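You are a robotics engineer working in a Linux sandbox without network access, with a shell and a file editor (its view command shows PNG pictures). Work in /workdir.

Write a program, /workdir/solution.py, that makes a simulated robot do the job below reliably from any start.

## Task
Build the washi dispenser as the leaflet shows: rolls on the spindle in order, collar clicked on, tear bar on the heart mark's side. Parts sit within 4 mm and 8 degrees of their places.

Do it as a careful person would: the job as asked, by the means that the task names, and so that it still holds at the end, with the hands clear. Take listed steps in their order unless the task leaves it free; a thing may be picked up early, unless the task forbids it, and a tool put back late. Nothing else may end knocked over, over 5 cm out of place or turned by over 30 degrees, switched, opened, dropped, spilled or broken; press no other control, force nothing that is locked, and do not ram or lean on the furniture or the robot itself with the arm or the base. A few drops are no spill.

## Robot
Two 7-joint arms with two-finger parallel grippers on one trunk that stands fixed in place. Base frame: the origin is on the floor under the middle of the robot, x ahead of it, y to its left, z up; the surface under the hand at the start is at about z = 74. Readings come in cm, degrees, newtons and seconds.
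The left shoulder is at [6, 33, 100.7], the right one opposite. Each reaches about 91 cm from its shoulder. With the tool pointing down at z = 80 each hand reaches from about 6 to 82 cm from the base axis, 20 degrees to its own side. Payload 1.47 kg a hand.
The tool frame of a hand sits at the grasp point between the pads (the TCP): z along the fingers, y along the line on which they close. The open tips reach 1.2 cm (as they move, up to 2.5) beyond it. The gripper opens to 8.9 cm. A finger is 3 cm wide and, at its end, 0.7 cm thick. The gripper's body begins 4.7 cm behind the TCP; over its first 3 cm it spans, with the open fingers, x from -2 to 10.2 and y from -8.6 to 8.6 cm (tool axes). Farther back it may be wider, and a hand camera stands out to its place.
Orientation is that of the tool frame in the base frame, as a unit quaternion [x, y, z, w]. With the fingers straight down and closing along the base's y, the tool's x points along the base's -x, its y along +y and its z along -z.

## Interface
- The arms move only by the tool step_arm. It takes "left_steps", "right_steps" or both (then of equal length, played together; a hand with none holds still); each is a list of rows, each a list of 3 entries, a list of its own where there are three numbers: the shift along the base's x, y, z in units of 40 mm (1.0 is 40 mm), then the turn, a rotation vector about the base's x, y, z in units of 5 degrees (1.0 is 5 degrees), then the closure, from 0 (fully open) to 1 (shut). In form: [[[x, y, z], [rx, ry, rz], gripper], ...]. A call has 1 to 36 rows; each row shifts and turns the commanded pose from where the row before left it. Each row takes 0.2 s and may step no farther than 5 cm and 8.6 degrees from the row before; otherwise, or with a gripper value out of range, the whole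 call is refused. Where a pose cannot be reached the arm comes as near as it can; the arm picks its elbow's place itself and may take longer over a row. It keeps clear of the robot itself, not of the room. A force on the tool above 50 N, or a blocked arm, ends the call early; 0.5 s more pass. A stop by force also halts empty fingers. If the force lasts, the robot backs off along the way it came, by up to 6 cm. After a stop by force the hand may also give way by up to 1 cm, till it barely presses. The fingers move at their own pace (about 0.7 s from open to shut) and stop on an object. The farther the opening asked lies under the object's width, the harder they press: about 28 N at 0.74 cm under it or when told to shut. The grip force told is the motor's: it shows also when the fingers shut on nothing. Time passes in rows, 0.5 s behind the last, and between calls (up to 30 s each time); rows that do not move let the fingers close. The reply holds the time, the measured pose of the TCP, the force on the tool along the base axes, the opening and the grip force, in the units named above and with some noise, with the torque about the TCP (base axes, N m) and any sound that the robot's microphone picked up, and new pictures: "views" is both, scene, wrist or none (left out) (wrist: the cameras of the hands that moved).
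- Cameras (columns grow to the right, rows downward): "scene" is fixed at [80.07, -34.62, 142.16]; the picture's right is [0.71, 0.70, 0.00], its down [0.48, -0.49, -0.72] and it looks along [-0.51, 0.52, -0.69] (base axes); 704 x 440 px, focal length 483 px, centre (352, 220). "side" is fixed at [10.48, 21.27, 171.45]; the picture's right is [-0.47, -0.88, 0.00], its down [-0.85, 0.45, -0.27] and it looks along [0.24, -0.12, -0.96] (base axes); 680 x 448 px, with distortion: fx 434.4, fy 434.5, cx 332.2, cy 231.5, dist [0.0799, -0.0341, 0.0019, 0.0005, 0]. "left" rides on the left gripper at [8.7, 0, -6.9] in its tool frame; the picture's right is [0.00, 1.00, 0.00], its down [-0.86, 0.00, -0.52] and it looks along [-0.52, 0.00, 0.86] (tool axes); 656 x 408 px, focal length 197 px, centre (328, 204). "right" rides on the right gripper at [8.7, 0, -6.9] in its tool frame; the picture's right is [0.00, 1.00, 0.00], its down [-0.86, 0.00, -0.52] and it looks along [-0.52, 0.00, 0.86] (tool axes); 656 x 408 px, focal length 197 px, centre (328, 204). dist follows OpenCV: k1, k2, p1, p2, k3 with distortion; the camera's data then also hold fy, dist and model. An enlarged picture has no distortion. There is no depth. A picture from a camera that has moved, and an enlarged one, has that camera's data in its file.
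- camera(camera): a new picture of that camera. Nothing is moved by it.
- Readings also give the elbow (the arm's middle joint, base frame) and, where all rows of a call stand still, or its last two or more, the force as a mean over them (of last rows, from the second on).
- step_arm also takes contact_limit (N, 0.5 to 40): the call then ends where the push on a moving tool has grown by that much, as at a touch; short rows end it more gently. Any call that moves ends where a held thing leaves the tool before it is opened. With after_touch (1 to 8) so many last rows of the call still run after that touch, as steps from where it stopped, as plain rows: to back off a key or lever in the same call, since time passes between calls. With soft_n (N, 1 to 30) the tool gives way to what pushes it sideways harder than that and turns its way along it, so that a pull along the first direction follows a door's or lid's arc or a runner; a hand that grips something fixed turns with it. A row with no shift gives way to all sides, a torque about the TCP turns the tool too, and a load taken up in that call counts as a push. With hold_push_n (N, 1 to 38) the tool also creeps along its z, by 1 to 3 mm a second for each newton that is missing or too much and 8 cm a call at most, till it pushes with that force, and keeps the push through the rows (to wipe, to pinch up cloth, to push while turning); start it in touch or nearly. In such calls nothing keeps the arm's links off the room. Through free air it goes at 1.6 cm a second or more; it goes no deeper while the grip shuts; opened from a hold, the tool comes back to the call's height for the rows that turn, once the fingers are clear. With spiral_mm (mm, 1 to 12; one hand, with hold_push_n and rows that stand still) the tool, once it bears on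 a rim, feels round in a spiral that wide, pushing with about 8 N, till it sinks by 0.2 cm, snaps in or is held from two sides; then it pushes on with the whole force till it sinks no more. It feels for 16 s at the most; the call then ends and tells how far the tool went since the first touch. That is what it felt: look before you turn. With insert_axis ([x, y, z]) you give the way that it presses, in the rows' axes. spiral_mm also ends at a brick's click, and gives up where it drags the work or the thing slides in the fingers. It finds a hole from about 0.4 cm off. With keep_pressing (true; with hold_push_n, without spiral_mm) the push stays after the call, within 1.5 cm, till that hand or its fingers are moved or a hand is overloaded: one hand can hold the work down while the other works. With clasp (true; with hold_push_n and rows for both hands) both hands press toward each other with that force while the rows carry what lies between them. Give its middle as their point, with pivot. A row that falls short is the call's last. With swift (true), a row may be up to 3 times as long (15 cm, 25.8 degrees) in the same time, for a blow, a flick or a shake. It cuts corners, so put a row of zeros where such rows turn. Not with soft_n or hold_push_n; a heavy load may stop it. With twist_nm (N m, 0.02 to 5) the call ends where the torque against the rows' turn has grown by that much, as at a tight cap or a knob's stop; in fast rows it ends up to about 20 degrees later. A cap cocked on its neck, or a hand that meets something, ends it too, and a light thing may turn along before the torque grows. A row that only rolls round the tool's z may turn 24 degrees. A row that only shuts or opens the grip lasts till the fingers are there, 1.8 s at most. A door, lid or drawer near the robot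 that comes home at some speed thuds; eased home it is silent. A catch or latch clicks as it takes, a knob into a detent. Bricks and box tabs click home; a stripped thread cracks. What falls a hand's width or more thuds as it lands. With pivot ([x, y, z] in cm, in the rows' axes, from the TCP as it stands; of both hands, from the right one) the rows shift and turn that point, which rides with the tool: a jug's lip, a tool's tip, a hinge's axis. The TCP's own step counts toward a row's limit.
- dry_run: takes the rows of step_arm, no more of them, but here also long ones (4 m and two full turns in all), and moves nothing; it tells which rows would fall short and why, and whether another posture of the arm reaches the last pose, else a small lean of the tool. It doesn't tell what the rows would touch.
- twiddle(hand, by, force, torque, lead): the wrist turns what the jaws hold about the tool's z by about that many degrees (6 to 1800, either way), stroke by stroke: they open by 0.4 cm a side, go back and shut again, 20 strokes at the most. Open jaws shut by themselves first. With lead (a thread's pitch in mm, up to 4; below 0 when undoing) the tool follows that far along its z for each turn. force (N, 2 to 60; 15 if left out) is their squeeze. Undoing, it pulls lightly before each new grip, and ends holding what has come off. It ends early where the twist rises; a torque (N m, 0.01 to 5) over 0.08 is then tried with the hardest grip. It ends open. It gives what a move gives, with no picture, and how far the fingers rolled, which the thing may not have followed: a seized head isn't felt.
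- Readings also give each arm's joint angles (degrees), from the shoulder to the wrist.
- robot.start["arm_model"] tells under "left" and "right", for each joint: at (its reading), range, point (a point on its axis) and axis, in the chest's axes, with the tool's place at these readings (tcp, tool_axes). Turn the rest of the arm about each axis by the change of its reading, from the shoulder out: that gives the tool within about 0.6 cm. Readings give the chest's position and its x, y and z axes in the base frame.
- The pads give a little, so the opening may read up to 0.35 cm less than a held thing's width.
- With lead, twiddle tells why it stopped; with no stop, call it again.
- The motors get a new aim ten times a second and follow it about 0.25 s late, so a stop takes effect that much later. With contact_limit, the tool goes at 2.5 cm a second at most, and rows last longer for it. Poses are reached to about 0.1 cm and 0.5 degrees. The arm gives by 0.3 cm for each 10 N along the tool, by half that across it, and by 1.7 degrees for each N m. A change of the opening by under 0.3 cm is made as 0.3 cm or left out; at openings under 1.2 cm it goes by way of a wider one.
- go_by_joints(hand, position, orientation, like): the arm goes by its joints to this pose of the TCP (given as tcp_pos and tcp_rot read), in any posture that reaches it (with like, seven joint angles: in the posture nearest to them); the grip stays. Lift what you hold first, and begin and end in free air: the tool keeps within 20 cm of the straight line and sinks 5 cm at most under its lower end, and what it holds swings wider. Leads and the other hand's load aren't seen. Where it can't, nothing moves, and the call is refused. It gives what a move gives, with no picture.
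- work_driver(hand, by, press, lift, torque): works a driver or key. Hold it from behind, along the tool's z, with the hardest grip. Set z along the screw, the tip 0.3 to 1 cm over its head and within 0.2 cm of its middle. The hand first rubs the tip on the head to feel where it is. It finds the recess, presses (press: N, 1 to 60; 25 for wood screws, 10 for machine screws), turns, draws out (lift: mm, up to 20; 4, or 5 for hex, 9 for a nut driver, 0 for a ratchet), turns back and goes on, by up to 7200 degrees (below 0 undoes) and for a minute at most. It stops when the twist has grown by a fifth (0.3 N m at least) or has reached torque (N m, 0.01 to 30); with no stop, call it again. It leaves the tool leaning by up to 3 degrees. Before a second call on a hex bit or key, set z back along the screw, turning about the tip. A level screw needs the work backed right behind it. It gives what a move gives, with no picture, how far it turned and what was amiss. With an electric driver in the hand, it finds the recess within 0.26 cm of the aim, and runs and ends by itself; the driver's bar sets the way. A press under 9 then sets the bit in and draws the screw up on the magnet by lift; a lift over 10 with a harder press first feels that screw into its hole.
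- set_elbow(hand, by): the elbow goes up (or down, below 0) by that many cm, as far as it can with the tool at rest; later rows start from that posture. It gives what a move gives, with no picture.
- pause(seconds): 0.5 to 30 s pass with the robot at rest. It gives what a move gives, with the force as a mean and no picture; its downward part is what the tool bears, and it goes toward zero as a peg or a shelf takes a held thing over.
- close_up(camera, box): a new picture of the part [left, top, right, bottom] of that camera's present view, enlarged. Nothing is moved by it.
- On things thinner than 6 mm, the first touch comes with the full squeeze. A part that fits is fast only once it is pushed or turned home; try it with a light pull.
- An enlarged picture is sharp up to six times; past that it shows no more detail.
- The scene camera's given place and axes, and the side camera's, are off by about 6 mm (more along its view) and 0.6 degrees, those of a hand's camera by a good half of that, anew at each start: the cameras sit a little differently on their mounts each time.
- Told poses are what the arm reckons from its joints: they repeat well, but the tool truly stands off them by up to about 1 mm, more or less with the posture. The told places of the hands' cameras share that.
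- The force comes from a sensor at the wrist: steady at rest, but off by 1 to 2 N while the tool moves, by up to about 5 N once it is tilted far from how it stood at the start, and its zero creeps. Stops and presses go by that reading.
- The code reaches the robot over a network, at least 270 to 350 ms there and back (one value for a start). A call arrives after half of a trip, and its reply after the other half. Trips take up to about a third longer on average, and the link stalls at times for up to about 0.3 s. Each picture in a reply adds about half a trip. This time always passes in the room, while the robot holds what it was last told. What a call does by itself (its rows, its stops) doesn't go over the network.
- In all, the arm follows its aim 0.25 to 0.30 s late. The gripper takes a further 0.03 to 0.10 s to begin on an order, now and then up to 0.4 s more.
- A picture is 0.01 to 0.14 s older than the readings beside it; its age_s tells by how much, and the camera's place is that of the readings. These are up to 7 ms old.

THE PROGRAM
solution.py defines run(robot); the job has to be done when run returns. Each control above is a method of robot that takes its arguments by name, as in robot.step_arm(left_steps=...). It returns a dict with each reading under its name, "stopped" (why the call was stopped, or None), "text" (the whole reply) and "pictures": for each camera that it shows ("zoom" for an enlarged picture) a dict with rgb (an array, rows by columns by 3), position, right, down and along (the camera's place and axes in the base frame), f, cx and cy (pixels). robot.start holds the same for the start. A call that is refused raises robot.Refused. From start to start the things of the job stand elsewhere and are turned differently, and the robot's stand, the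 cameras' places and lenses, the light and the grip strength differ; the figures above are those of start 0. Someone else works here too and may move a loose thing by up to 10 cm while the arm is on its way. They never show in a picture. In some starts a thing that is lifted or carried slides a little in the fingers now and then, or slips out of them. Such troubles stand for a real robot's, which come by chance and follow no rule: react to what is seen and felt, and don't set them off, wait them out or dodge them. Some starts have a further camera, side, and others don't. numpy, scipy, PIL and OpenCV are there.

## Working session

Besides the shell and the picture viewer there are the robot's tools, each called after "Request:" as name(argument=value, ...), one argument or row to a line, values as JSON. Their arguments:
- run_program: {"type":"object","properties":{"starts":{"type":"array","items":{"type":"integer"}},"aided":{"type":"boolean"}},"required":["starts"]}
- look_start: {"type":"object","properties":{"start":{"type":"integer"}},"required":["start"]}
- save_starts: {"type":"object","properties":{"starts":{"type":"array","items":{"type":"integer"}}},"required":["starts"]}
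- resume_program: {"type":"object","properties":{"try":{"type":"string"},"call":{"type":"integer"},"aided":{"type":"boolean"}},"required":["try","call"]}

Start 0 reads:
time: 0.0
left_tcp_pos: [49.75, 37.7, 102.99]
left_tcp_rot: [0.0, 1.0, 0.0, 0.001]
left_ft_force: [0.0, 0.0, 0.0]
left_ft_torque: [0.0, 0.0, 0.0]
left_gripper_width: 8.87
left_gripper_force: 0.0
left_joint angles: [84.9, -40.5, -69.4, 112.3, -37.6, 85.5, -155.4]
left_elbow: [9.31, 51.0, 124.21]
right_tcp_pos: [46.18, -2.66, 108.95]
right_tcp_rot: [0.0, 1.0, 0.0, 0.0]
right_ft_force: [0.0, 0.0, 0.0]
right_ft_torque: [0.0, 0.0, 0.0]
right_gripper_width: 8.87
right_gripper_force: 0.0
right_joint angles: [24.5, 5.4, 13.4, 90.6, -1.3, 84.2, -142.1]
right_elbow: [12.59, -28.7, 129.41]
chest position: [0.0, -0.0, 100.68]
chest axes: [[1.0, 0.0, 0.0], [0.0, 1.0, 0.0], [0.0, 0.0, 1.0]]
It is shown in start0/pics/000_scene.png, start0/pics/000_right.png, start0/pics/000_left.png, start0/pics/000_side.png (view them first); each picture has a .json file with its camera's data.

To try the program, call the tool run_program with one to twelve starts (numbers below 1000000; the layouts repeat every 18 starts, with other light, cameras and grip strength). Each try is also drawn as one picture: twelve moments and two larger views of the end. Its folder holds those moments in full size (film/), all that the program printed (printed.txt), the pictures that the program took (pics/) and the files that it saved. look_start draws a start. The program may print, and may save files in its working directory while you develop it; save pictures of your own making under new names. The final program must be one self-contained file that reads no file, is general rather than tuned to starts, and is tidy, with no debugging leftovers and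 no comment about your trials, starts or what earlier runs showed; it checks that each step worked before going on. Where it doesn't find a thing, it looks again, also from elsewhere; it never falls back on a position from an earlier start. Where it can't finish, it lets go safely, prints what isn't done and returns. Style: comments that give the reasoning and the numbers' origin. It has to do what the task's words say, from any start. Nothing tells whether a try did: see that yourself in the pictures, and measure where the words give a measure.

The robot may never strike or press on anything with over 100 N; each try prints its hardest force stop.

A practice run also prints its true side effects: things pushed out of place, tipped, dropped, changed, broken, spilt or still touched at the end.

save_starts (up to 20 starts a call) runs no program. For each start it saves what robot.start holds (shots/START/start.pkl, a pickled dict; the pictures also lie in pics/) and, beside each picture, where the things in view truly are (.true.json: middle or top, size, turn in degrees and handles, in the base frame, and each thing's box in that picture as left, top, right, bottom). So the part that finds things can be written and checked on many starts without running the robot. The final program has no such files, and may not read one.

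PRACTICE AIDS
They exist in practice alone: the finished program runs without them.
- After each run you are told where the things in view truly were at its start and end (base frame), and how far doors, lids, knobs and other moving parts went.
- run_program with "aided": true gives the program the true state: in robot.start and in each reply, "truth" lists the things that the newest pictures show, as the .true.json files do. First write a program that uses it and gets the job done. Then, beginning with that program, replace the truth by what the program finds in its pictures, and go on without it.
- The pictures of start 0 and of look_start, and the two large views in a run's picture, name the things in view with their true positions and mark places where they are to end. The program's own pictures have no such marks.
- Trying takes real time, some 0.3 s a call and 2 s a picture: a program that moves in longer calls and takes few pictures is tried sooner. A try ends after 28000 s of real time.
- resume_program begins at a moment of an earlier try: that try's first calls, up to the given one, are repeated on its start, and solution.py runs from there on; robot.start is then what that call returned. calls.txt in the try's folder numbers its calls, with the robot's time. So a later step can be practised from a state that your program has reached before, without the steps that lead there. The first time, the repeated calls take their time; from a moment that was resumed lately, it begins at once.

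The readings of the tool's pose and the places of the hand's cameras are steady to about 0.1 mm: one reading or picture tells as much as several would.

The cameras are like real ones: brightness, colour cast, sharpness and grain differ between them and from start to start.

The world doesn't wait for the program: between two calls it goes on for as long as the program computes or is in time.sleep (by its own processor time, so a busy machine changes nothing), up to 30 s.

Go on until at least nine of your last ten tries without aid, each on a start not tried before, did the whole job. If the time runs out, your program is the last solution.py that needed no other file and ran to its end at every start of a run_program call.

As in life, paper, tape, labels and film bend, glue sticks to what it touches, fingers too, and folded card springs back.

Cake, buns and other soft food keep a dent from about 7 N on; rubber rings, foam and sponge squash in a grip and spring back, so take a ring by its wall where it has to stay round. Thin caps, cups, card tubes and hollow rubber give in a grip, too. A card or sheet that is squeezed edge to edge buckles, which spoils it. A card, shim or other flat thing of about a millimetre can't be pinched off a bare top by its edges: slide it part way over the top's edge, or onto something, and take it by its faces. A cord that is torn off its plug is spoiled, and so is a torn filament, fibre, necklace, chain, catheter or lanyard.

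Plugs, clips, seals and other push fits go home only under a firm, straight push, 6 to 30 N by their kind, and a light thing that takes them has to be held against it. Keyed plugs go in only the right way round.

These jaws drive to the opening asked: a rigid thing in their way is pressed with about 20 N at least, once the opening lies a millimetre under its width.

```bash
cd /workdir; ls -laR . | head -50; cat start0/pics/*.json; nproc; python3 -c "import cv2, scipy, numpy; print(cv2.__version__, scipy.__version__, numpy.__version__)"
```

```text
.:
total 16
drwxr-xr-x  4 agent agent 4096 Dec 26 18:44 .
drwxr-xr-x 22 root  root  4096 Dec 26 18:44 ..
drwxr-xr-x  2 agent agent 4096 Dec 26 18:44 pics
drwxr-xr-x  3 agent agent 4096 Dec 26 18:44 start0

./pics:
total 8
drwxr-xr-x 2 agent agent 4096 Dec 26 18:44 .
drwxr-xr-x 4 agent agent 4096 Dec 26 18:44 ..

./start0:
total 12
drwxr-xr-x 3 agent agent 4096 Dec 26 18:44 .
drwxr-xr-x 4 agent agent 4096 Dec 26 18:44 ..
drwxr-xr-x 2 agent agent 4096 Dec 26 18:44 pics

./start0/pics:
total 1652
drwxr-xr-x 2 agent agent   4096 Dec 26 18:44 .
drwxr-xr-x 3 agent agent   4096 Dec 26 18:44 ..
-rw-r--r-- 1 agent agent    195 Jan  1  1970 000_left.json
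-rw-r--r-- 1 agent agent 361243 Jan  1  1970 000_left.png
-rw-r--r-- 1 agent agent    193 Jan  1  1970 000_right.json
-rw-r--r-- 1 agent agent 362286 Jan  1  1970 000_right.png
-rw-r--r-- 1 agent agent    195 Jan  1  1970 000_scene.json
-rw-r--r-- 1 agent agent 437126 Jan  1  1970 000_scene.png
-rw-r--r-- 1 agent agent    275 Jan  1  1970 000_side.json
-rw-r--r-- 1 agent agent 496117 Jan  1  1970 000_side.png
{"position": [41.08, 37.67, 109.92], "right": [-0.0004, 1.0, -0.0016], "down": [0.8557, 0.0011, 0.5175], "along": [0.5175, -0.0012, -0.8557], "f": 197.4, "cx": 328.0, "cy": 204.0, "age_s": 0.017}{"position": [37.6, -2.61, 115.83], "right": [-0.0012, 1.0, -0.0014], "down": [0.8567, 0.0018, 0.5159], "along": [0.5159, -0.0006, -0.8567], "f": 197.4, "cx": 328.0, "cy": 204.0, "age_s": 0.02}{"position": [80.07, -34.62, 142.16], "right": [0.7137, 0.7005, 0.0], "down": [0.483, -0.4921, -0.7242], "along": [-0.5073, 0.5168, -0.6896], "f": 482.7, "cx": 352.0, "cy": 220.0, "age_s": 0.037}{"position": [10.48, 21.27, 171.45], "right": [-0.4664, -0.8846, 0.0], "down": [-0.8527, 0.4496, -0.2662], "along": [0.2355, -0.1242, -0.9639], "f": 434.4, "cx": 332.2, "cy": 231.5, "fy": 434.5, "dist": [0.0799, -0.0341, 0.0019, 0.0005, 0], "model": "radial", "age_s": 0.031}2
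4.12.0 1.16.1 2.3.5
```

View /workdir/start0/pics/000_scene.png

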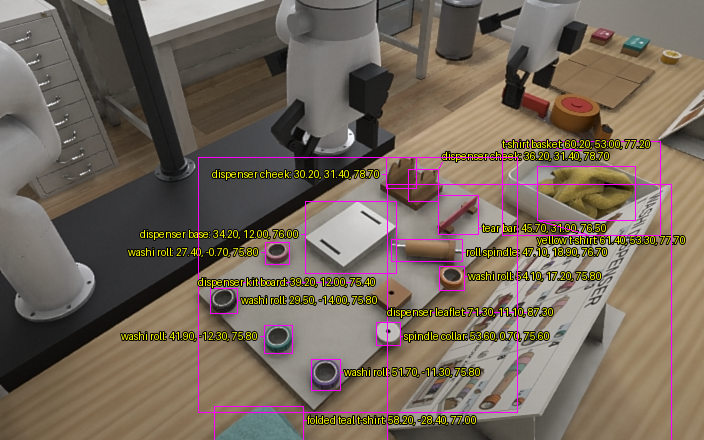

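View /workdir/start0/pics/000_right.png

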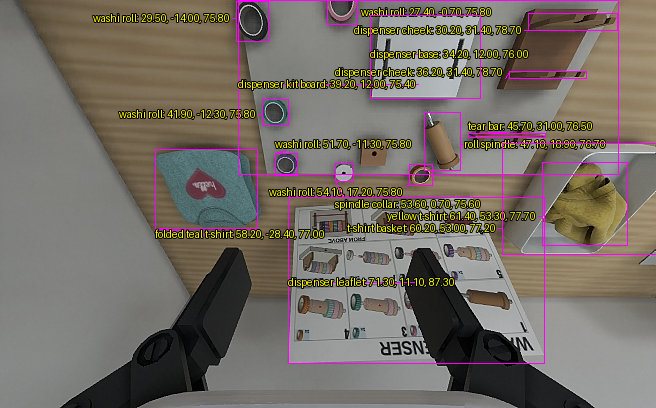

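View /workdir/start0/pics/000_left.png

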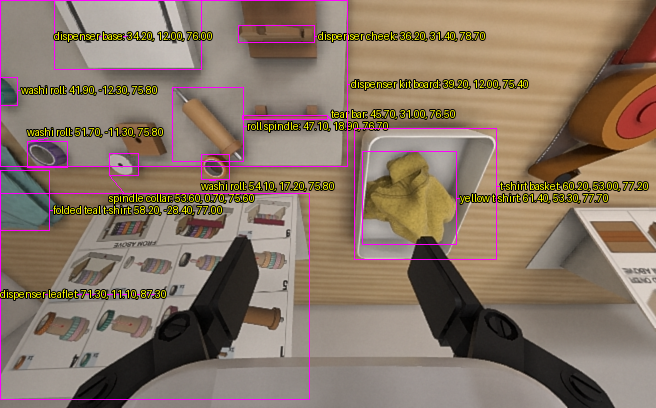

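View /workdir/start0/pics/000_side.png

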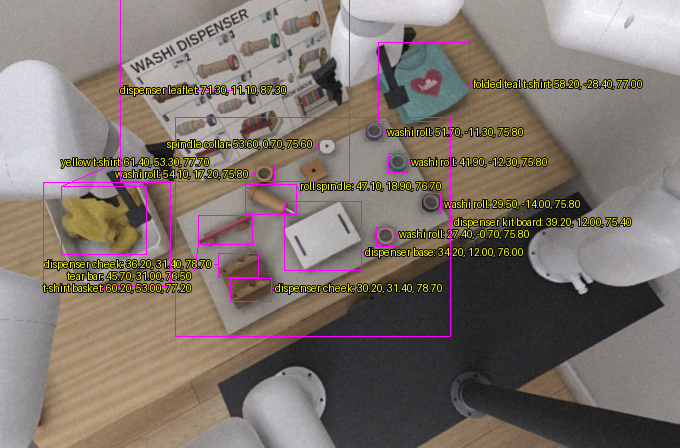

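Request:
save_starts(
  starts=[0,1,2,3,4,5,6,7,8,9,10,11,12,13,14,15,16,17],
)

```text
shots/0: start.pkl, pics/000_scene.true.json, pics/000_right.true.json, pics/000_left.true.json, pics/000_side.true.json
shots/1: start.pkl, pics/000_scene.true.json, pics/000_right.true.json, pics/000_left.true.json, pics/000_side.true.json
shots/2: start.pkl, pics/000_scene.true.json, pics/000_right.true.json, pics/000_left.true.json, pics/000_side.true.json
shots/3: start.pkl, pics/000_scene.true.json, pics/000_right.true.json, pics/000_left.true.json, pics/000_side.true.json
shots/4: start.pkl, pics/000_scene.true.json, pics/000_right.true.json, pics/000_left.true.json, pics/000_side.true.json
shots/5: start.pkl, pics/000_scene.true.json, pics/000_right.true.json, pics/000_left.true.json, pics/000_side.true.json
shots/6: start.pkl, pics/000_scene.true.json, pics/000_right.true.json, pics/000_left.true.json, pics/000_side.true.json
shots/7: start.pkl, pics/000_scene.true.json, pics/000_right.true.json, pics/000_left.true.json, pics/000_side.true.json
shots/8: start.pkl, pics/000_scene.true.json, pics/000_right.true.json, pics/000_left.true.json, pics/000_side.true.json
shots/9: start.pkl, pics/000_scene.true.json, pics/000_right.true.json, pics/000_left.true.json, pics/000_side.true.json
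shots/10: start.pkl, pics/000_scene.true.json, pics/000_right.true.json, pics/000_left.true.json, pics/000_side.true.json
shots/11: start.pkl, pics/000_scene.true.json, pics/000_right.true.json, pics/000_left.true.json, pics/000_side.true.json
shots/12: start.pkl, pics/000_scene.true.json, pics/000_right.true.json, pics/000_left.true.json, pics/000_side.true.json
shots/13: start.pkl, pics/000_scene.true.json, pics/000_right.true.json, pics/000_left.true.json, pics/000_side.true.json
shots/14: start.pkl, pics/000_scene.true.json, pics/000_right.true.json, pics/000_left.true.json, pics/000_side.true.json
shots/15: start.pkl, pics/000_scene.true.json, pics/000_right.true.json, pics/000_left.true.json, pics/000_side.true.json
shots/16: start.pkl, pics/000_scene.true.json, pics/000_right.true.json, pics/000_left.true.json, pics/000_side.true.json
shots/17: start.pkl, pics/000_scene.true.json, pics/000_right.true.json, pics/000_left.true.json, pics/000_side.true.json
```

```bash
cd /workdir; ls shots/0 shots/0/pics; cat shots/0/pics/000_scene.true.json; echo; python3 -c "
import pickle
s=pickle.load(open('shots/0/start.pkl','rb'))
for k,v in s.items():
    if k=='pictures':
        for kk,vv in v.items(): print(kk,{a:(b if a!='rgb' else b.shape) for a,b in vv.items()})
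    else: print(k,v)
"
```

```text
shots/0:
pics
start.pkl

shots/0/pics:
000_left.json
000_left.png
000_left.true.json
000_right.json
000_right.png
000_right.true.json
000_scene.json
000_scene.png
000_scene.true.json
000_side.json
000_side.png
000_side.true.json
{"time_s": 0.0, "things": [{"name": "dispenser cheek", "centre": [30.2, 31.4, 78.7], "size": [8.6, 0.6, 6.7], "yaw": -90.0, "tilt": 0, "foot_top_z": [75.3, 82.0], "box": [386, 157, 416, 188]}, {"name": "dispenser cheek", "centre": [36.2, 31.4, 78.7], "size": [8.6, 0.6, 6.7], "yaw": -90.0, "tilt": 0, "foot_top_z": [75.3, 82.0], "box": [408, 169, 438, 201]}, {"name": "tear bar", "centre": [45.7, 31.0, 76.5], "size": [12.8, 0.3, 2.2], "yaw": -90.0, "tilt": 0, "foot_top_z": [75.4, 77.6], "box": [438, 195, 478, 234]}, {"name": "roll spindle", "centre": [47.1, 18.9, 76.7], "size": [3.8, 3.8, 13.0], "yaw": -54.0, "tilt": 93, "foot_top_z": [74.5, 78.9], "box": [391, 239, 462, 261]}, {"name": "washi roll", "centre": [27.4, -0.7, 75.8], "size": [4.2, 4.2, 1.5], "yaw": 68.0, "tilt": 0, "foot_top_z": [75.0, 76.5], "box": [265, 242, 289, 264]}, {"name": "washi roll", "centre": [41.9, -12.3, 75.8], "size": [4.2, 4.2, 1.5], "yaw": 45.0, "tilt": 0, "foot_top_z": [75.0, 76.5], "box": [264, 325, 292, 353]}, {"name": "washi roll", "centre": [54.1, 17.2, 75.8], "size": [4.2, 4.2, 1.5], "yaw": -68.0, "tilt": 0, "foot_top_z": [75.0, 76.5], "box": [439, 266, 464, 290]}, {"name": "washi roll", "centre": [51.7, -11.3, 75.8], "size": [4.2, 4.2, 1.5], "yaw": 38.0, "tilt": 0, "foot_top_z": [75.0, 76.5], "box": [311, 359, 340, 390]}, {"name": "washi roll", "centre": [29.5, -14.0, 75.8], "size": [4.2, 4.2, 1.5], "yaw": 162.0, "tilt": 0, "foot_top_z": [75.0, 76.5], "box": [210, 288, 237, 313]}, {"name": "spindle collar", "centre": [53.6, 0.7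, 75.6], "size": [3.8, 3.8, 1.2], "yaw": 45.0, "tilt": 0, "foot_top_z": [75.0, 76.2], "box": [376, 322, 400, 345]}, {"name": "yellow t-shirt", "centre": [61.4, 53.3, 77.7], "corners": [[51.6, 53.0, 74.8], [64.0, 44.0, 74.7], [68.8, 56.0, 81.0], [62.6, 62.1, 75.4]], "top_z": 84.4, "own_corners": [[62.8, 48.4, 74.5], [56.8, 50.2, 74.6], [52.7, 53.1, 74.5], [62.7, 56.8, 74.6]], "lies_open": 0.18, "neck": [56.8, 51.5, 79.1], "box": [537, 166, 635, 220]}, {"name": "t-shirt basket", "centre": [60.2, 53.0, 77.2], "size": [25.0, 19.0, 6.5], "yaw": 0.0, "tilt": 0, "foot_top_z": [74.0, 80.5], "box": [502, 141, 660, 235]}, {"name": "dispenser base", "centre": [34.2, 12.0, 76.0], "size": [14.4, 10.4, 2.0], "yaw": -90.0, "tilt": 0, "foot_top_z": [75.0, 77.0], "box": [305, 201, 396, 273]}, {"name": "dispenser kit board", "centre": [39.2, 12.0, 75.4], "size": [56.0, 30.0, 2.8], "yaw": -90.0, "tilt": 0, "foot_top_z": [74.0, 76.8], "box": [198, 157, 517, 412]}, {"name": "dispenser leaflet", "centre": [71.3, 11.1, 87.3], "size": [42.0, 19.3, 26.5], "yaw": -86.0, "tilt": 0, "foot_top_z": [74.0, 100.5], "box": [387, 184, 671, 440]}, {"name": "folded teal t-shirt", "centre": [58.2, -28.4, 77.0], "size": [18.0, 19.9, 2.0], "yaw": -89.0, "tilt": 0, "foot_top_z": [76.0, 78.1], "box": [214, 406, 303, 440]}]}
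stopped None
text time: 0.0
left_tcp_pos: [49.75, 37.7, 102.99]
left_tcp_rot: [0.0, 1.0, 0.0, 0.001]
left_ft_force: [0.0, 0.0, 0.0]
left_ft_torque: [0.0, 0.0, 0.0]
left_gripper_width: 8.87
left_gripper_force: 0.0
left_joint angles: [84.9, -40.5, -69.4, 112.3, -37.6, 85.5, -155.4]
left_elbow: [9.31, 51.0, 124.21]
right_tcp_pos: [46.18, -2.66, 108.95]
right_tcp_rot: [0.0, 1.0, 0.0, 0.0]
right_ft_force: [0.0, 0.0, 0.0]
right_ft_torque: [0.0, 0.0, 0.0]
right_gripper_width: 8.87
right_gripper_force: 0.0
right_joint angles: [24.5, 5.4, 13.4, 90.6, -1.3, 84.2, -142.1]
right_elbow: [12.59, -28.7, 129.41]
chest position: [0.0, -0.0, 100.68]
chest axes: [[1.0, 0.0, 0.0], [0.0, 1.0, 0.0], [0.0, 0.0, 1.0]]
time 0.0
left_tcp_pos [49.75, 37.7, 102.99]
left_tcp_rot [0.0, 1.0, 0.0, 0.001]
left_ft_force [0.0, 0.0, 0.0]
left_ft_torque [0.0, 0.0, 0.0]
left_gripper_width 8.87
left_gripper_force 0.0
left_joint angles [84.9, -40.5, -69.4, 112.3, -37.6, 85.5, -155.4]
left_elbow [9.31, 51.0, 124.21]
right_tcp_pos [46.18, -2.66, 108.95]
right_tcp_rot [0.0, 1.0, 0.0, 0.0]
right_ft_force [0.0, 0.0, 0.0]
right_ft_torque [0.0, 0.0, 0.0]
right_gripper_width 8.87
right_gripper_force 0.0
right_joint angles [24.5, 5.4, 13.4, 90.6, -1.3, 84.2, -142.1]
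right_elbow [12.59, -28.7, 129.41]
chest position [0.0, -0.0, 100.68]
chest axes [[1.0, 0.0, 0.0], [0.0, 1.0, 0.0], [0.0, 0.0, 1.0]]
scene {'position': array([ 80.07, -34.62, 142.16]), 'right': array([0.7137, 0.7005, 0.    ]), 'down': array([ 0.483 , -0.4921, -0.7242]), 'along': array([-0.5073,  0.5168, -0.6896]), 'f': 482.7, 'cx': 352.0, 'cy': 220.0, 'age_s': 0.037, 'rgb': (440, 704, 3)}
right {'position': array([ 37.6 ,  -2.61, 115.83]), 'right': array([-0.0012,  1.    , -0.0014]), 'down': array([0.8567, 0.0018, 0.5159]), 'along': array([ 5.159e-01, -6.000e-04, -8.567e-01]), 'f': 197.4, 'cx': 328.0, 'cy': 204.0, 'age_s': 0.02, 'rgb': (408, 656, 3)}
left {'position': array([ 41.08,  37.67, 109.92]), 'right': array([-4.0e-04,  1.0e+00, -1.6e-03]), 'down': array([0.8557, 0.0011, 0.5175]), 'along': array([ 0.5175, -0.0012, -0.8557]), 'f': 197.4, 'cx': 328.0, 'cy': 204.0, 'age_s': 0.017, 'rgb': (408, 656, 3)}
side {'position': array([ 10.48,  21.27, 171.45]), 'right': array([-0.4664, -0.8846,  0.    ]), 'down': array([-0.8527,  0.4496, -0.2662]), 'along': array([ 0.2355, -0.1242, -0.9639]), 'f': 434.4, 'cx': 332.2, 'cy': 231.5, 'fy': 434.5, 'dist': array([ 0.0799, -0.0341,  0.0019,  0.0005,  0.    ]), 'model': 'radial', 'age_s': 0.031, 'rgb': (448, 680, 3)}
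arm_model {'left': {'at': [84.94, -40.54, -69.4, 112.28, -37.63, 85.5, -155.38], 'range': [[-175.0, 175.0], [-116.0, 118.0], [-175.0, 175.0], [-3.0, 181.0], [-175.0, 175.0], [-95.0, 178.0], [-175.0, 175.0]], 'point': [[6.0, 33.0, 0.0], [6.0, 33.0, 0.0], [4.32, 51.97, 22.27], [9.34, 51.0, 23.47], [42.78, 40.87, 26.97], [42.78, 40.87, 26.97], [49.71, 37.7, 17.28]], 'axis': [[0.0, 0.0, -1.0], [0.9961, 0.0881, 0.0], [0.0573, -0.6474, -0.76], [0.2877, 0.7396, -0.6084], [-0.9063, 0.4156, 0.0766], [0.4168, 0.909, 0.0006], [-0.0019, 0.0002, 1.0]], 'slides': [False, False, False, False, False, False, False], 'tcp': [49.74, 37.7, 2.3], 'tool_axes': [[-1.0, 0.0002, -0.0019], [0.0002, 1.0, -0.0002], [0.0019, -0.0002, -1.0]]}, 'right': {'at': [24.46, 5.35, 13.42, 90.62, -1.26, 84.17, -142.05], 'range': [[-175.0, 175.0], [-116.0, 118.0], [-175.0, 175.0], [-3.0, 181.0], [-175.0, 175.0], [-95.0, 178.0], [-175.0, 175.0]], 'point': [[6.0, -33.0, 0.0], [6.0, -33.0, 0.0], [8.49, -31.87, 29.17], [12.61, -28.65, 28.7], [40.2, -7.35, 32.93], [40.2, -7.35, 32.93], [46.2, -2.67, 23.23]], 'axis': [[0.0, 0.0, 1.0], [-0.4141, 0.9103, 0.0], [0.0849, 0.0386, 0.9956], [-0.6132, 0.7897, 0.0217], [0.7844, 0.6119, -0.1016], [-0.6151, 0.7885, -0.0002], [0.0001, -0.0001, -1.0]], 'slides': [False, False, False, False, False, False, False], 'tcp': [46.2, -2.68, 8.25], 'tool_axes': [[-1.0, -0.0002, -0.0001], [-0.0002, 1.0, -0.0001], [0.0001, -0.0001, -1.0]]}}
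```

```bash
cd /workdir; mkdir -p v; python3 -c "
import pickle,cv2,numpy as np
for g in range(3):
    ims=[]
    for i in range(g*6,g*6+6):
        s=pickle.load(open(f'shots/{i}/start.pkl','rb'))
        im=s['pictures']['scene']['rgb'].copy()
        print(i,im.shape,list(s['pictures']),s['pictures']['scene']['position'],s['left_tcp_pos'],s['right_tcp_pos'],s['chest position'])
        im=cv2.resize(im,(704,440))
        cv2.putText(im,str(i),(10,30),0,1,(255,0,0),2)
        ims.append(im)
    m=np.vstack([np.hstack(ims[j:j+2]) for j in (0,2,4)])
    cv2.imwrite(f'v/m{g}.png',m[:,:,::-1])
"
```

```text
0 (440, 704, 3) ['scene', 'right', 'left', 'side'] [ 80.07 -34.62 142.16] [49.75, 37.7, 102.99] [46.18, -2.66, 108.95] [0.0, -0.0, 100.68]
1 (440, 704, 3) ['scene', 'right', 'left', 'side'] [ 93.5   52.51 147.72] [41.88, 19.7, 106.54] [43.51, -15.78, 105.79] [-0.01, 0.0, 100.7]
2 (440, 704, 3) ['scene', 'right', 'left', 'side'] [  7.24  46.69 158.03] [56.67, 32.69, 101.66] [43.08, -16.95, 107.31] [0.02, 0.0, 100.69]
3 (440, 704, 3) ['scene', 'right', 'left', 'side'] [ 96.29 -12.28 165.07] [37.88, 10.02, 107.5] [39.31, -24.4, 106.74] [0.02, -0.01, 100.7]
4 (440, 704, 3) ['scene', 'right', 'left', 'side'] [ 32.77  73.24 137.31] [41.75, 19.91, 102.17] [35.42, -16.78, 109.26] [-0.01, 0.0, 100.71]
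5 (440, 704, 3) ['scene', 'right', 'left', 'side'] [ 80.81 -12.17 159.2 ] [41.55, 20.21, 105.04] [35.8, -15.84, 109.44] [0.02, 0.01, 100.7]
6 (440, 704, 3) ['scene', 'right', 'left', 'side'] [  8.66  95.22 155.12] [43.7, 15.33, 105.81] [41.4, -20.66, 102.05] [0.01, -0.01, 100.68]
7 (440, 704, 3) ['scene', 'right', 'left', 'side'] [ 85.84  38.32 141.94] [45.95, 5.36, 99.62] [41.34, -33.87, 105.8] [0.0, 0.0, 100.71]
8 (440, 704, 3) ['scene', 'right', 'left', 'side'] [-12.89  39.38 159.99] [51.75, 35.57, 100.03] [45.66, -7.67, 103.45] [-0.01, -0.0, 100.71]
9 (440, 704, 3) ['scene', 'right', 'left', 'side'] [ 69.86  67.9  140.65] [39.9, 23.43, 105.73] [38.84, -4.95, 106.6] [0.01, -0.0, 100.68]
10 (440, 704, 3) ['scene', 'right', 'left', 'side'] [ 16.71  62.29 142.96] [45.08, 10.35, 103.2] [41.1, -21.26, 103.92] [0.01, 0.01, 100.7]
11 (440, 704, 3) ['scene', 'right', 'left', 'side'] [ 61.72  50.57 156.14] [36.84, 27.98, 108.65] [38.72, -5.68, 104.22] [-0.02, 0.01, 100.7]
12 (440, 704, 3) ['scene', 'right', 'left', 'side'] [ 86.44  25.87 151.94] [38.61, 34.5, 108.83] [45.67, -7.35, 104.51] [0.01, 0.0, 100.7]
13 (440, 704, 3) ['scene', 'right', 'left', 'side'] [ 22.22  60.37 135.05] [38.58, 6.7, 106.06] [45.67, -36.79, 102.91] [0.02, 0.0, 100.69]
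14 (440, 704, 3) ['scene', 'right', 'left', 'side'] [ 80.81  50.2  153.08] [43.05, 48.72, 108.31] [46.19, -2.61, 108.42] [0.01, -0.0, 100.71]
15 (440, 704, 3) ['scene', 'right', 'left', 'side'] [ 75.16  42.17 161.21] [43.1, 16.8, 103.4] [43.78, -26.66, 102.36] [0.02, -0.01, 100.71]
16 (440, 704, 3) ['scene', 'right', 'left', 'side'] [ 88.04  53.55 138.97] [48.19, 23.06, 99.46] [42.69, -17.93, 104.55] [0.01, -0.01, 100.7]
17 (440, 704, 3) ['scene', 'right', 'left', 'side'] [ 83.02 -37.1  154.29] [38.2, 26.13, 110.27] [42.99, -17.22, 106.66] [0.0, -0.0, 100.71]
```

View /workdir/v/m0.png

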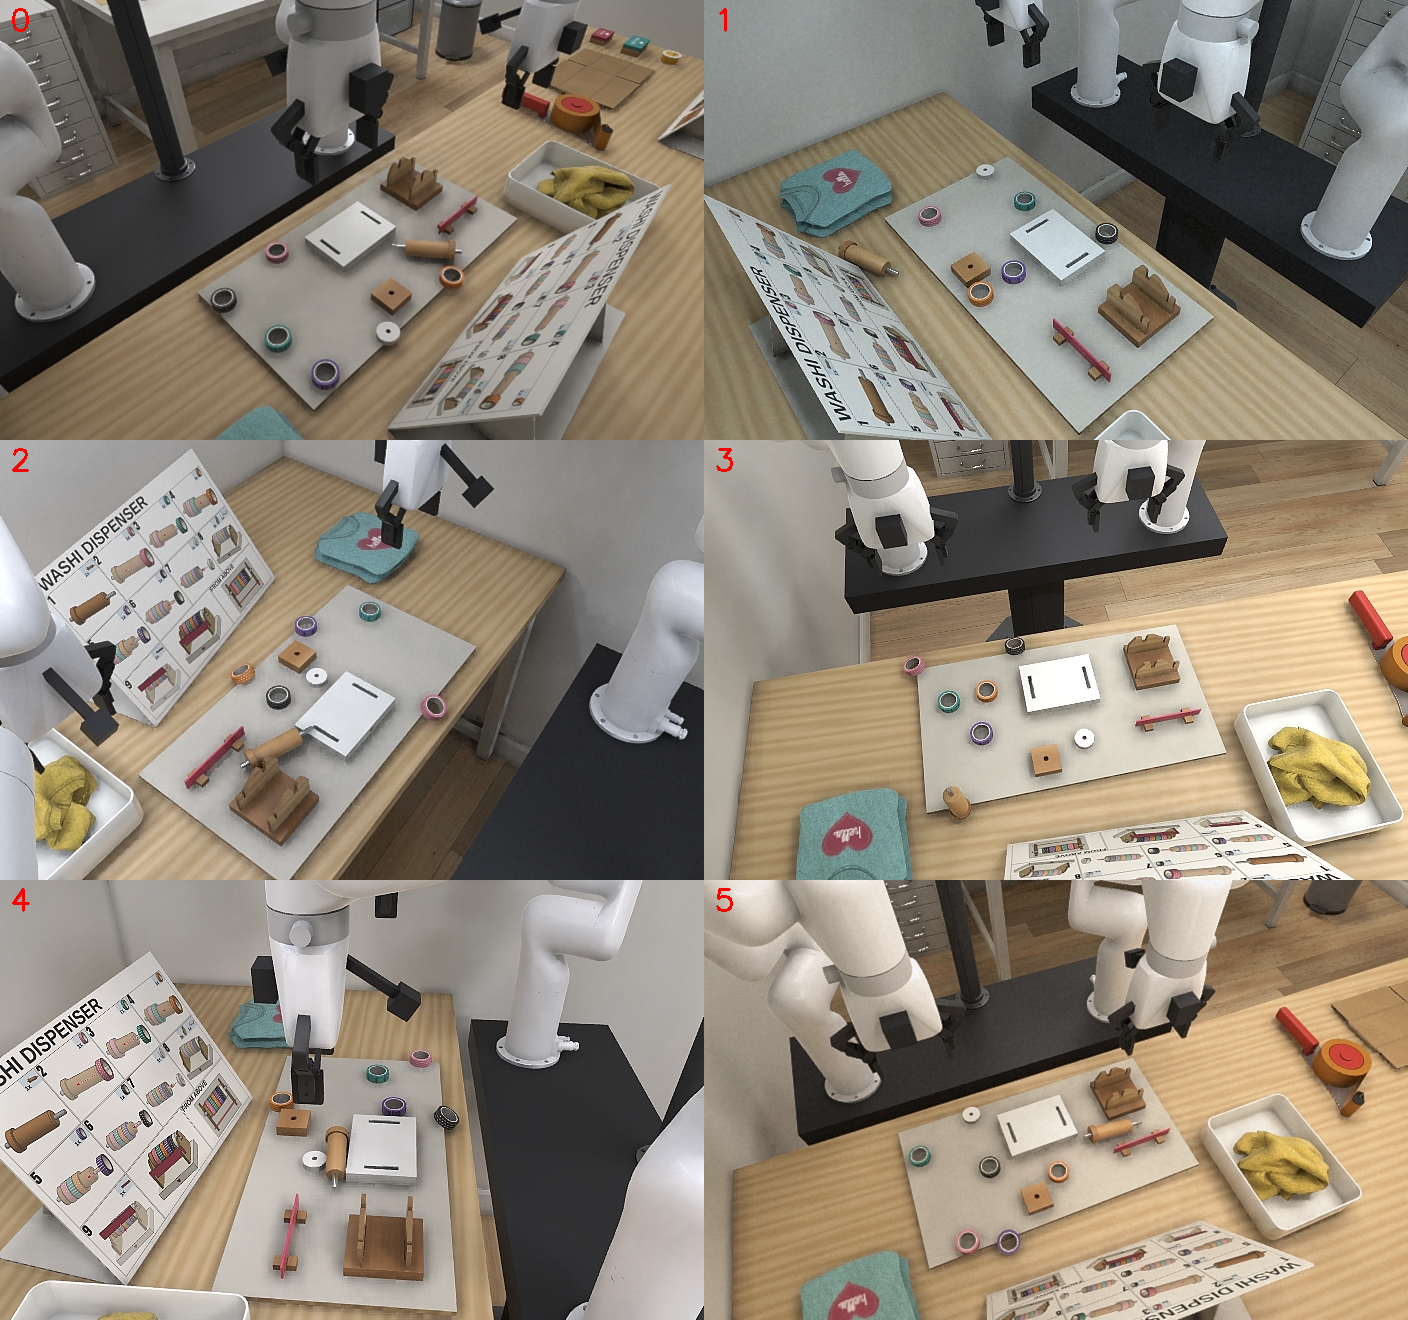

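View /workdir/v/m1.png

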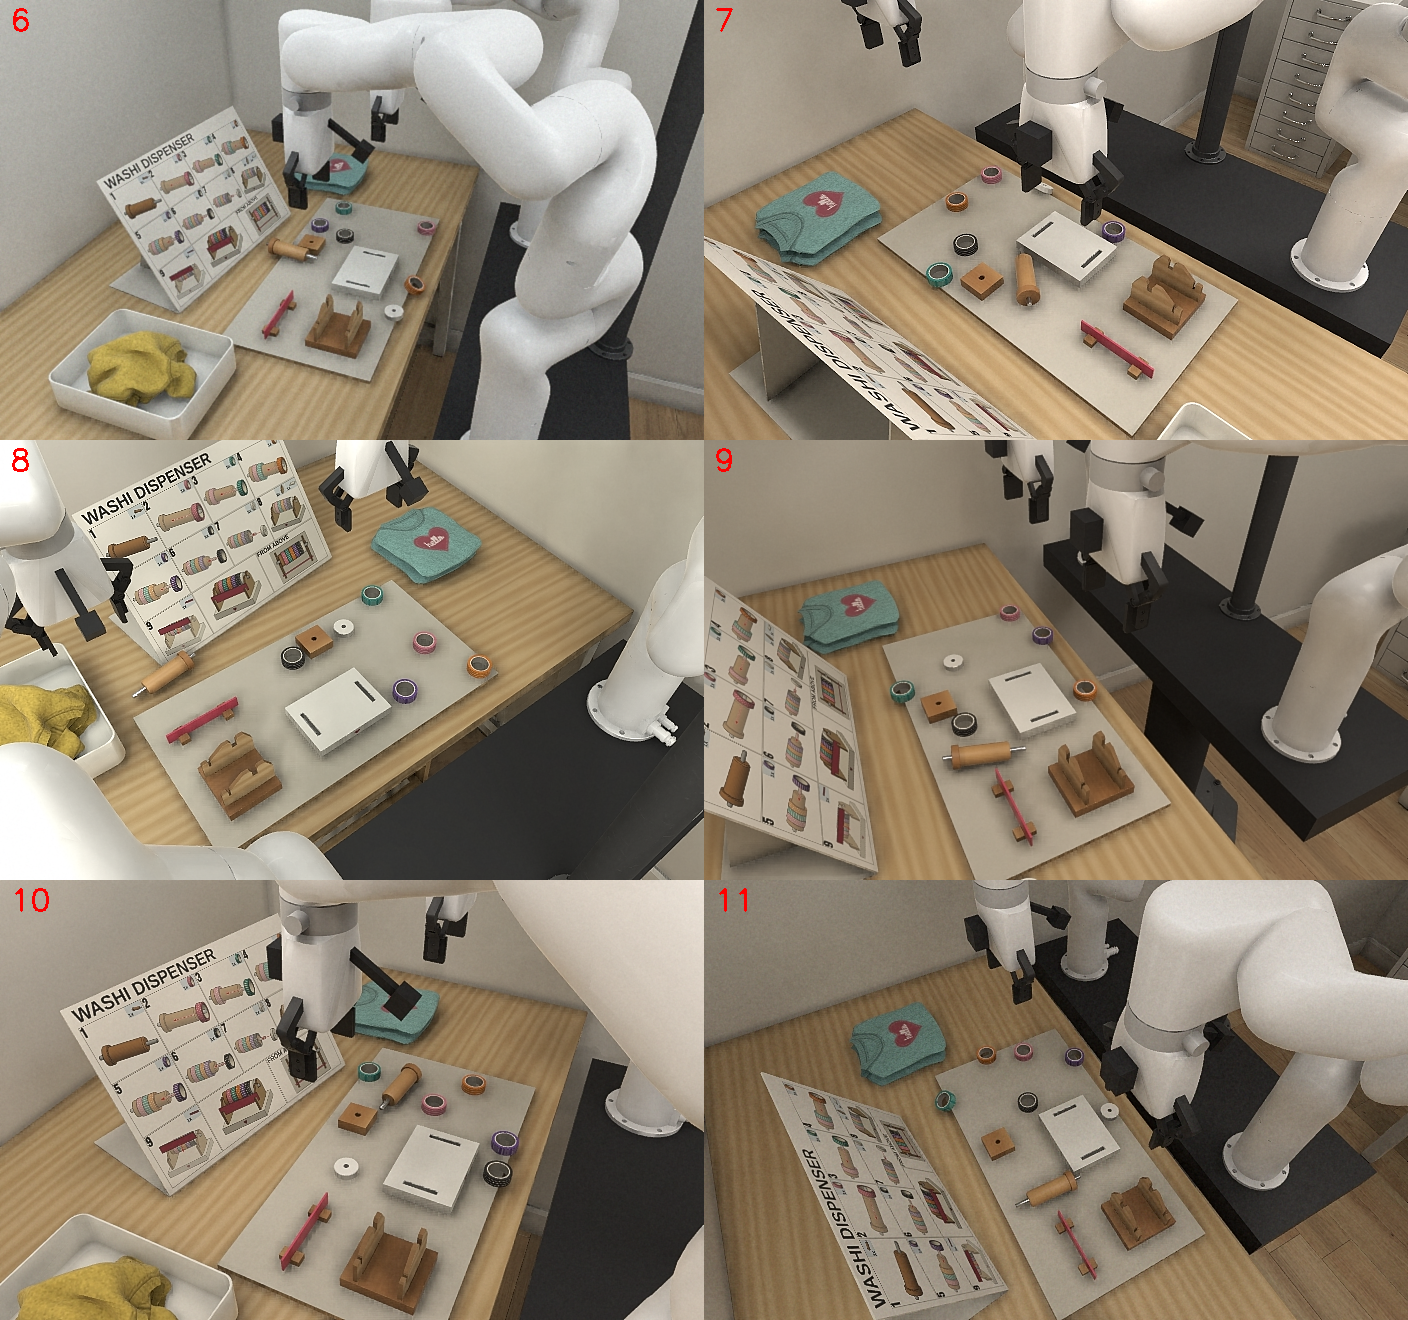

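View /workdir/v/m2.png

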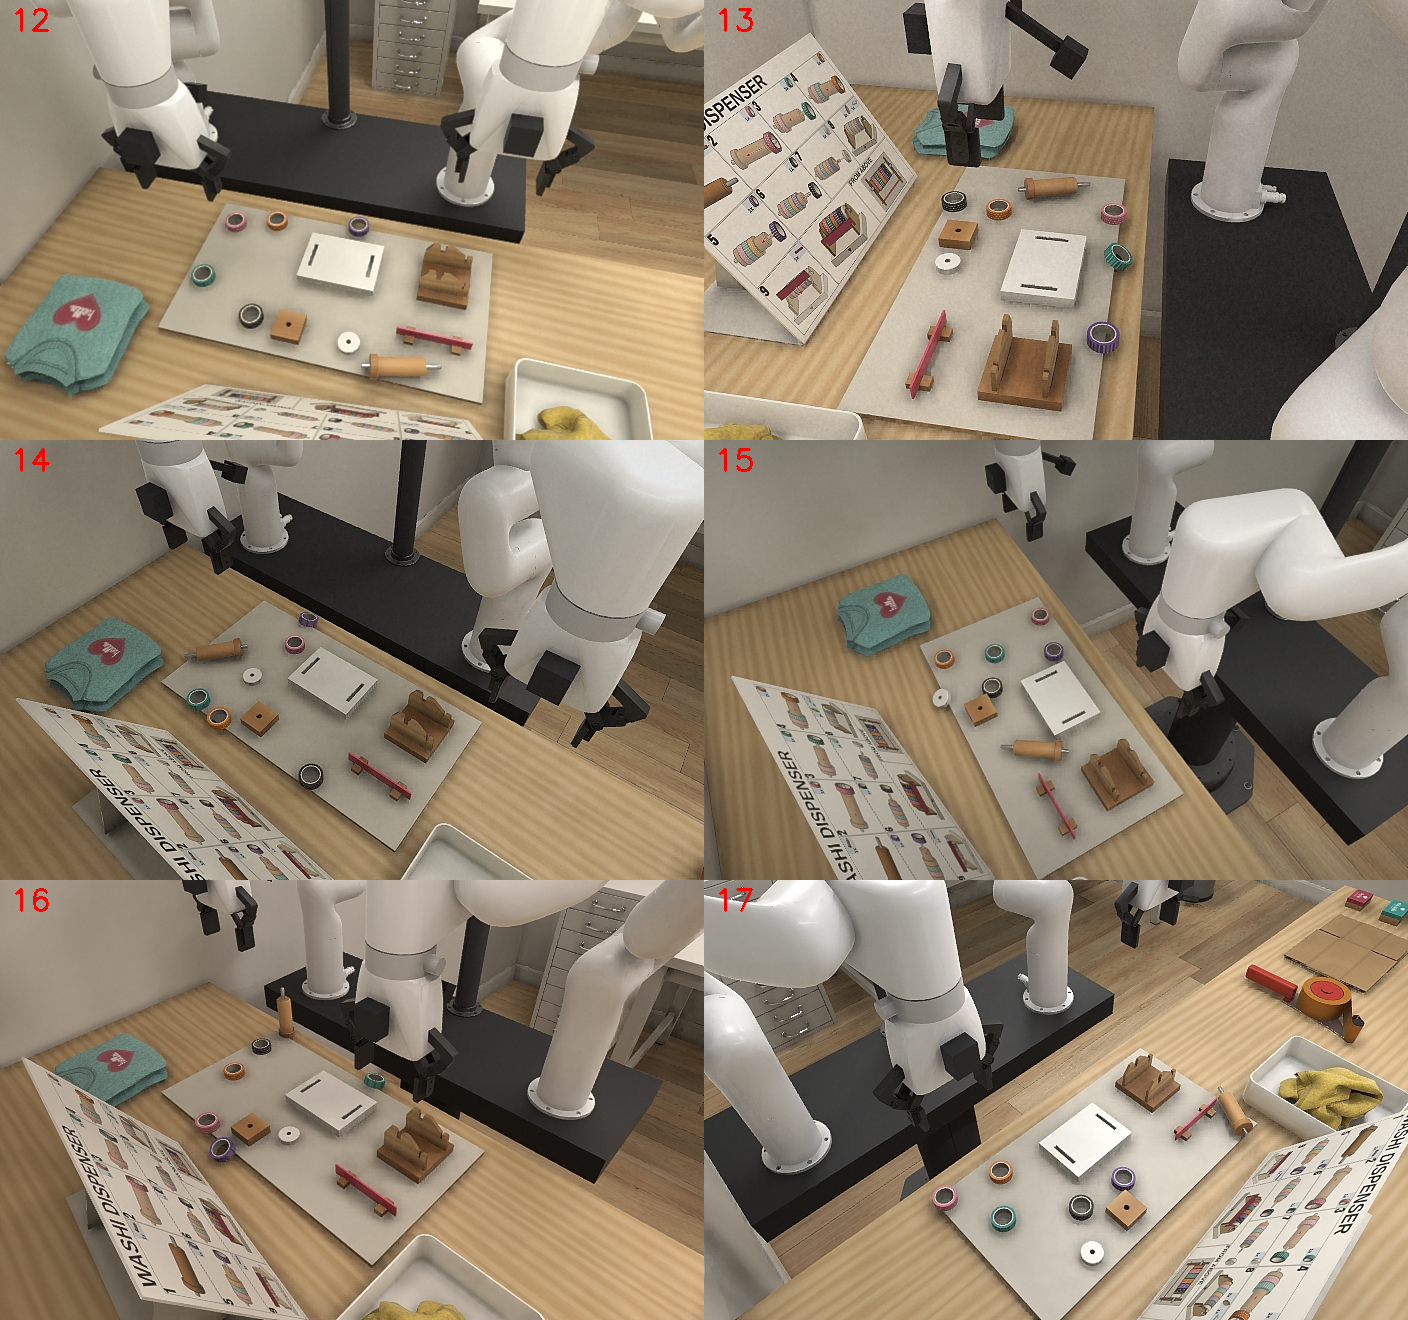

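```bash
cd /workdir; cat > tr.py <<'E'
import json,glob
def truth(i):
    out=[]
    for f in glob.glob(f'shots/{i}/pics/*.true.json'):
        for t in json.load(open(f))['things']:
            if not any(t['name']==o['name'] and t['centre']==o['centre'] for o in out): out.append(t)
    return out
if __name__=='__main__':
  for i in range(18):
    print('==',i)
    for t in sorted(truth(i),key=lambda t:t['name']):
        if any(k in t['name'] for k in('dispenser','washi','spindle','tear')):
            print('  ',t['name'][-9:],t['centre'],t.get('size'),t.get('yaw'),t.get('tilt') or '')
E
python3 tr.py | head -80; python3 tr.py | grep -E "board|leaflet"
```

```text
== 0
   nser base [34.2, 12.0, 76.0] [14.4, 10.4, 2.0] -90.0 
   ser cheek [30.2, 31.4, 78.7] [8.6, 0.6, 6.7] -90.0 
   ser cheek [36.2, 31.4, 78.7] [8.6, 0.6, 6.7] -90.0 
   kit board [39.2, 12.0, 75.4] [56.0, 30.0, 2.8] -90.0 
   r leaflet [71.3, 11.1, 87.3] [42.0, 19.3, 26.5] -86.0 
   l spindle [47.1, 18.9, 76.7] [3.8, 3.8, 13.0] -54.0 93
   le collar [53.6, 0.7, 75.6] [3.8, 3.8, 1.2] 45.0 
   tear bar [45.7, 31.0, 76.5] [12.8, 0.3, 2.2] -90.0 
   ashi roll [27.4, -0.7, 75.8] [4.2, 4.2, 1.5] 68.0 
   ashi roll [41.9, -12.3, 75.8] [4.2, 4.2, 1.5] 45.0 
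   ashi roll [54.1, 17.2, 75.8] [4.2, 4.2, 1.5] -68.0 
   ashi roll [51.7, -11.3, 75.8] [4.2, 4.2, 1.5] 38.0 
   ashi roll [29.5, -14.0, 75.8] [4.2, 4.2, 1.5] 162.0 
== 1
   nser base [49.2, 2.0, 76.0] [14.4, 10.4, 2.0] -90.0 
   ser cheek [45.2, 21.4, 78.7] [8.6, 0.6, 6.7] -90.0 
   ser cheek [51.2, 21.4, 78.7] [8.6, 0.6, 6.7] -90.0 
   kit board [54.2, 2.0, 75.4] [56.0, 30.0, 2.8] -90.0 
   l spindle [76.7, -17.4, 75.6] [3.8, 3.8, 13.0] -140.0 93
   le collar [46.5, -24.1, 75.6] [3.8, 3.8, 1.2] 116.0 
   tear bar [60.7, 21.0, 76.5] [12.8, 0.3, 2.2] -90.0 
   ashi roll [62.5, -19.9, 75.8] [4.2, 4.2, 1.5] 98.0 
   ashi roll [46.0, -11.4, 75.8] [4.2, 4.2, 1.5] -104.0 
   ashi roll [65.9, 1.9, 75.8] [4.2, 4.2, 1.5] 8.0 
   ashi roll [58.8, 1.7, 75.8] [4.2, 4.2, 1.5] -7.0 
   ashi roll [39.9, 5.5, 75.8] [4.2, 4.2, 1.5] 29.0 
== 2
   nser base [44.2, -3.0, 76.0] [14.4, 10.4, 2.0] -90.0 
   ser cheek [40.2, 16.4, 78.7] [8.6, 0.6, 6.7] -90.0 
   ser cheek [46.2, 16.4, 78.7] [8.6, 0.6, 6.7] -90.0 
   kit board [49.2, -3.0, 75.4] [56.0, 30.0, 2.8] -90.0 
   l spindle [48.7, 9.2, 77.2] [3.8, 3.8, 13.0] 141.0 87
   le collar [53.4, -6.8, 75.6] [3.8, 3.8, 1.2] -81.0 
   tear bar [55.7, 16.0, 76.5] [12.8, 0.3, 2.2] -90.0 
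   ashi roll [33.3, -13.4, 75.5] [4.2, 4.2, 1.5] 127.0 22
   ashi roll [55.4, -26.3, 75.8] [4.2, 4.2, 1.5] 124.0 
   ashi roll [64.7, 0.2, 75.6] [4.2, 4.2, 1.5] 50.0 28
   ashi roll [63.0, -15.7, 75.8] [4.2, 4.2, 1.5] 82.0 
   ashi roll [55.9, 0.7, 75.8] [4.2, 4.2, 1.5] 136.0 
== 3
   nser base [49.2, -3.0, 76.0] [14.4, 10.4, 2.0] -90.0 
   ser cheek [45.2, 16.4, 78.7] [8.6, 0.6, 6.7] -90.0 
   ser cheek [51.2, 16.4, 78.7] [8.6, 0.6, 6.7] -90.0 
   kit board [54.2, -3.0, 75.4] [56.0, 30.0, 2.8] -90.0 
   l spindle [69.8, -24.9, 80.5] [3.8, 3.8, 13.0] -163.0 
   le collar [61.4, -0.6, 75.6] [3.8, 3.8, 1.2] -23.0 
   tear bar [60.7, 16.0, 76.5] [12.8, 0.3, 2.2] -90.0 
   ashi roll [38.6, -31.4, 75.3] [4.2, 4.2, 1.5] -53.0 18
   ashi roll [48.5, -25.0, 75.8] [4.2, 4.2, 1.5] -29.0 
   ashi roll [47.7, -17.4, 75.8] [4.2, 4.2, 1.5] 119.0 
   ashi roll [56.5, -19.5, 75.8] [4.2, 4.2, 1.5] 124.0 
   ashi roll [38.0, -10.2, 75.4] [4.2, 4.2, 1.5] 151.0 20
== 4
   nser base [34.2, 2.0, 76.0] [14.4, 10.4, 2.0] -90.0 
   ser cheek [30.2, 21.4, 78.7] [8.6, 0.6, 6.7] -90.0 
   ser cheek [36.2, 21.4, 78.7] [8.6, 0.6, 6.7] -90.0 
   kit board [39.2, 2.0, 75.4] [56.0, 30.0, 2.8] -90.0 
   r leaflet [71.1, 7.1, 87.3] [42.0, 19.3, 26.5] -100.0 
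   l spindle [41.2, 5.3, 76.7] [3.8, 3.8, 13.0] 6.0 93
   le collar [44.5, 5.5, 75.6] [3.8, 3.8, 1.2] 20.0 
   tear bar [45.7, 21.0, 76.5] [12.8, 0.3, 2.2] -90.0 
   ashi roll [27.9, -25.9, 75.8] [4.2, 4.2, 1.5] 40.0 
   ashi roll [36.0, -19.7, 75.8] [4.2, 4.2, 1.5] 47.0 
   ashi roll [52.3, -9.3, 75.8] [4.2, 4.2, 1.5] 104.0 
   ashi roll [32.7, -9.3, 75.8] [4.2, 4.2, 1.5] 76.0 
   ashi roll [23.7, -7.4, 75.7] [4.2, 4.2, 1.5] -8.0 29
== 5
   nser base [34.2, 2.0, 76.0] [14.4, 10.4, 2.0] -90.0 
   ser cheek [30.2, 21.4, 78.7] [8.6, 0.6, 6.7] -90.0 
   ser cheek [36.2, 21.4, 78.7] [8.6, 0.6, 6.7] -90.0 
   kit board [39.2, 2.0, 75.4] [56.0, 30.0, 2.8] -90.0 
   r leaflet [72.9, 2.7, 87.3] [42.0, 19.3, 26.5] -93.0 
   l spindle [41.1, 16.5, 76.7] [3.8, 3.8, 13.0] 175.0 93
   le collar [26.2, -10.2, 75.6] [3.8, 3.8, 1.2] -23.0 
   tear bar [45.7, 21.0, 76.5] [12.8, 0.3, 2.2] -90.0 
   ashi roll [52.4, -18.2, 75.8] [4.2, 4.2, 1.5] -170.0 
   ashi roll [31.9, -22.7, 75.8] [4.2, 4.2, 1.5] -17.0 
   ashi roll [45.6, 2.4, 75.8] [4.2, 4.2, 1.5] 179.0 
   ashi roll [55.0, -11.2, 75.5] [4.2, 4.2, 1.5] -24.0 24
   kit board [39.2, 12.0, 75.4] [56.0, 30.0, 2.8] -90.0 
   r leaflet [71.3, 11.1, 87.3] [42.0, 19.3, 26.5] -86.0 
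   kit board [54.2, 2.0, 75.4] [56.0, 30.0, 2.8] -90.0 
   kit board [49.2, -3.0, 75.4] [56.0, 30.0, 2.8] -90.0 
   kit board [54.2, -3.0, 75.4] [56.0, 30.0, 2.8] -90.0 
   kit board [39.2, 2.0, 75.4] [56.0, 30.0, 2.8] -90.0 
   r leaflet [71.1, 7.1, 87.3] [42.0, 19.3, 26.5] -100.0 
   kit board [39.2, 2.0, 75.4] [56.0, 30.0, 2.8] -90.0 
   r leaflet [72.9, 2.7, 87.3] [42.0, 19.3, 26.5] -93.0 
   kit board [44.2, -3.0, 75.4] [56.0, 30.0, 2.8] -90.0 
   kit board [39.2, -3.0, 75.4] [56.0, 30.0, 2.8] -90.0 
   r leaflet [73.4, -3.9, 87.3] [42.0, 19.3, 26.5] -86.0 
   kit board [39.2, 7.0, 75.4] [56.0, 30.0, 2.8] -90.0 
   r leaflet [73.4, 6.7, 87.3] [42.0, 19.3, 26.5] -80.0 
   kit board [49.2, 7.0, 75.4] [56.0, 30.0, 2.8] -90.0 
   kit board [39.2, -3.0, 75.4] [56.0, 30.0, 2.8] -90.0 
   r leaflet [72.5, -4.9, 87.3] [42.0, 19.3, 26.5] -102.0 
   kit board [39.2, 12.0, 75.4] [56.0, 30.0, 2.8] -90.0 
   r leaflet [71.1, 12.1, 87.3] [42.0, 19.3, 26.5] -83.0 
   kit board [39.2, 12.0, 75.4] [56.0, 30.0, 2.8] -90.0 
   r leaflet [68.9, 18.2, 87.3] [42.0, 19.3, 26.5] -84.0 
   kit board [39.2, -8.0, 75.4] [56.0, 30.0, 2.8] -90.0 
   r leaflet [72.4, -10.3, 87.3] [42.0, 19.3, 26.5] -91.0 
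   kit board [39.2, 12.0, 75.4] [56.0, 30.0, 2.8] -90.0 
   r leaflet [71.6, 14.2, 87.3] [42.0, 19.3, 26.5] -93.0 
   kit board [54.2, -3.0, 75.4] [56.0, 30.0, 2.8] -90.0 
   kit board [44.2, 2.0, 75.4] [56.0, 30.0, 2.8] -90.0 
   r leaflet [77.0, 7.7, 87.3] [42.0, 19.3, 26.5] -98.0 
   kit board [49.2, 7.0, 75.4] [56.0, 30.0, 2.8] -90.0 
```

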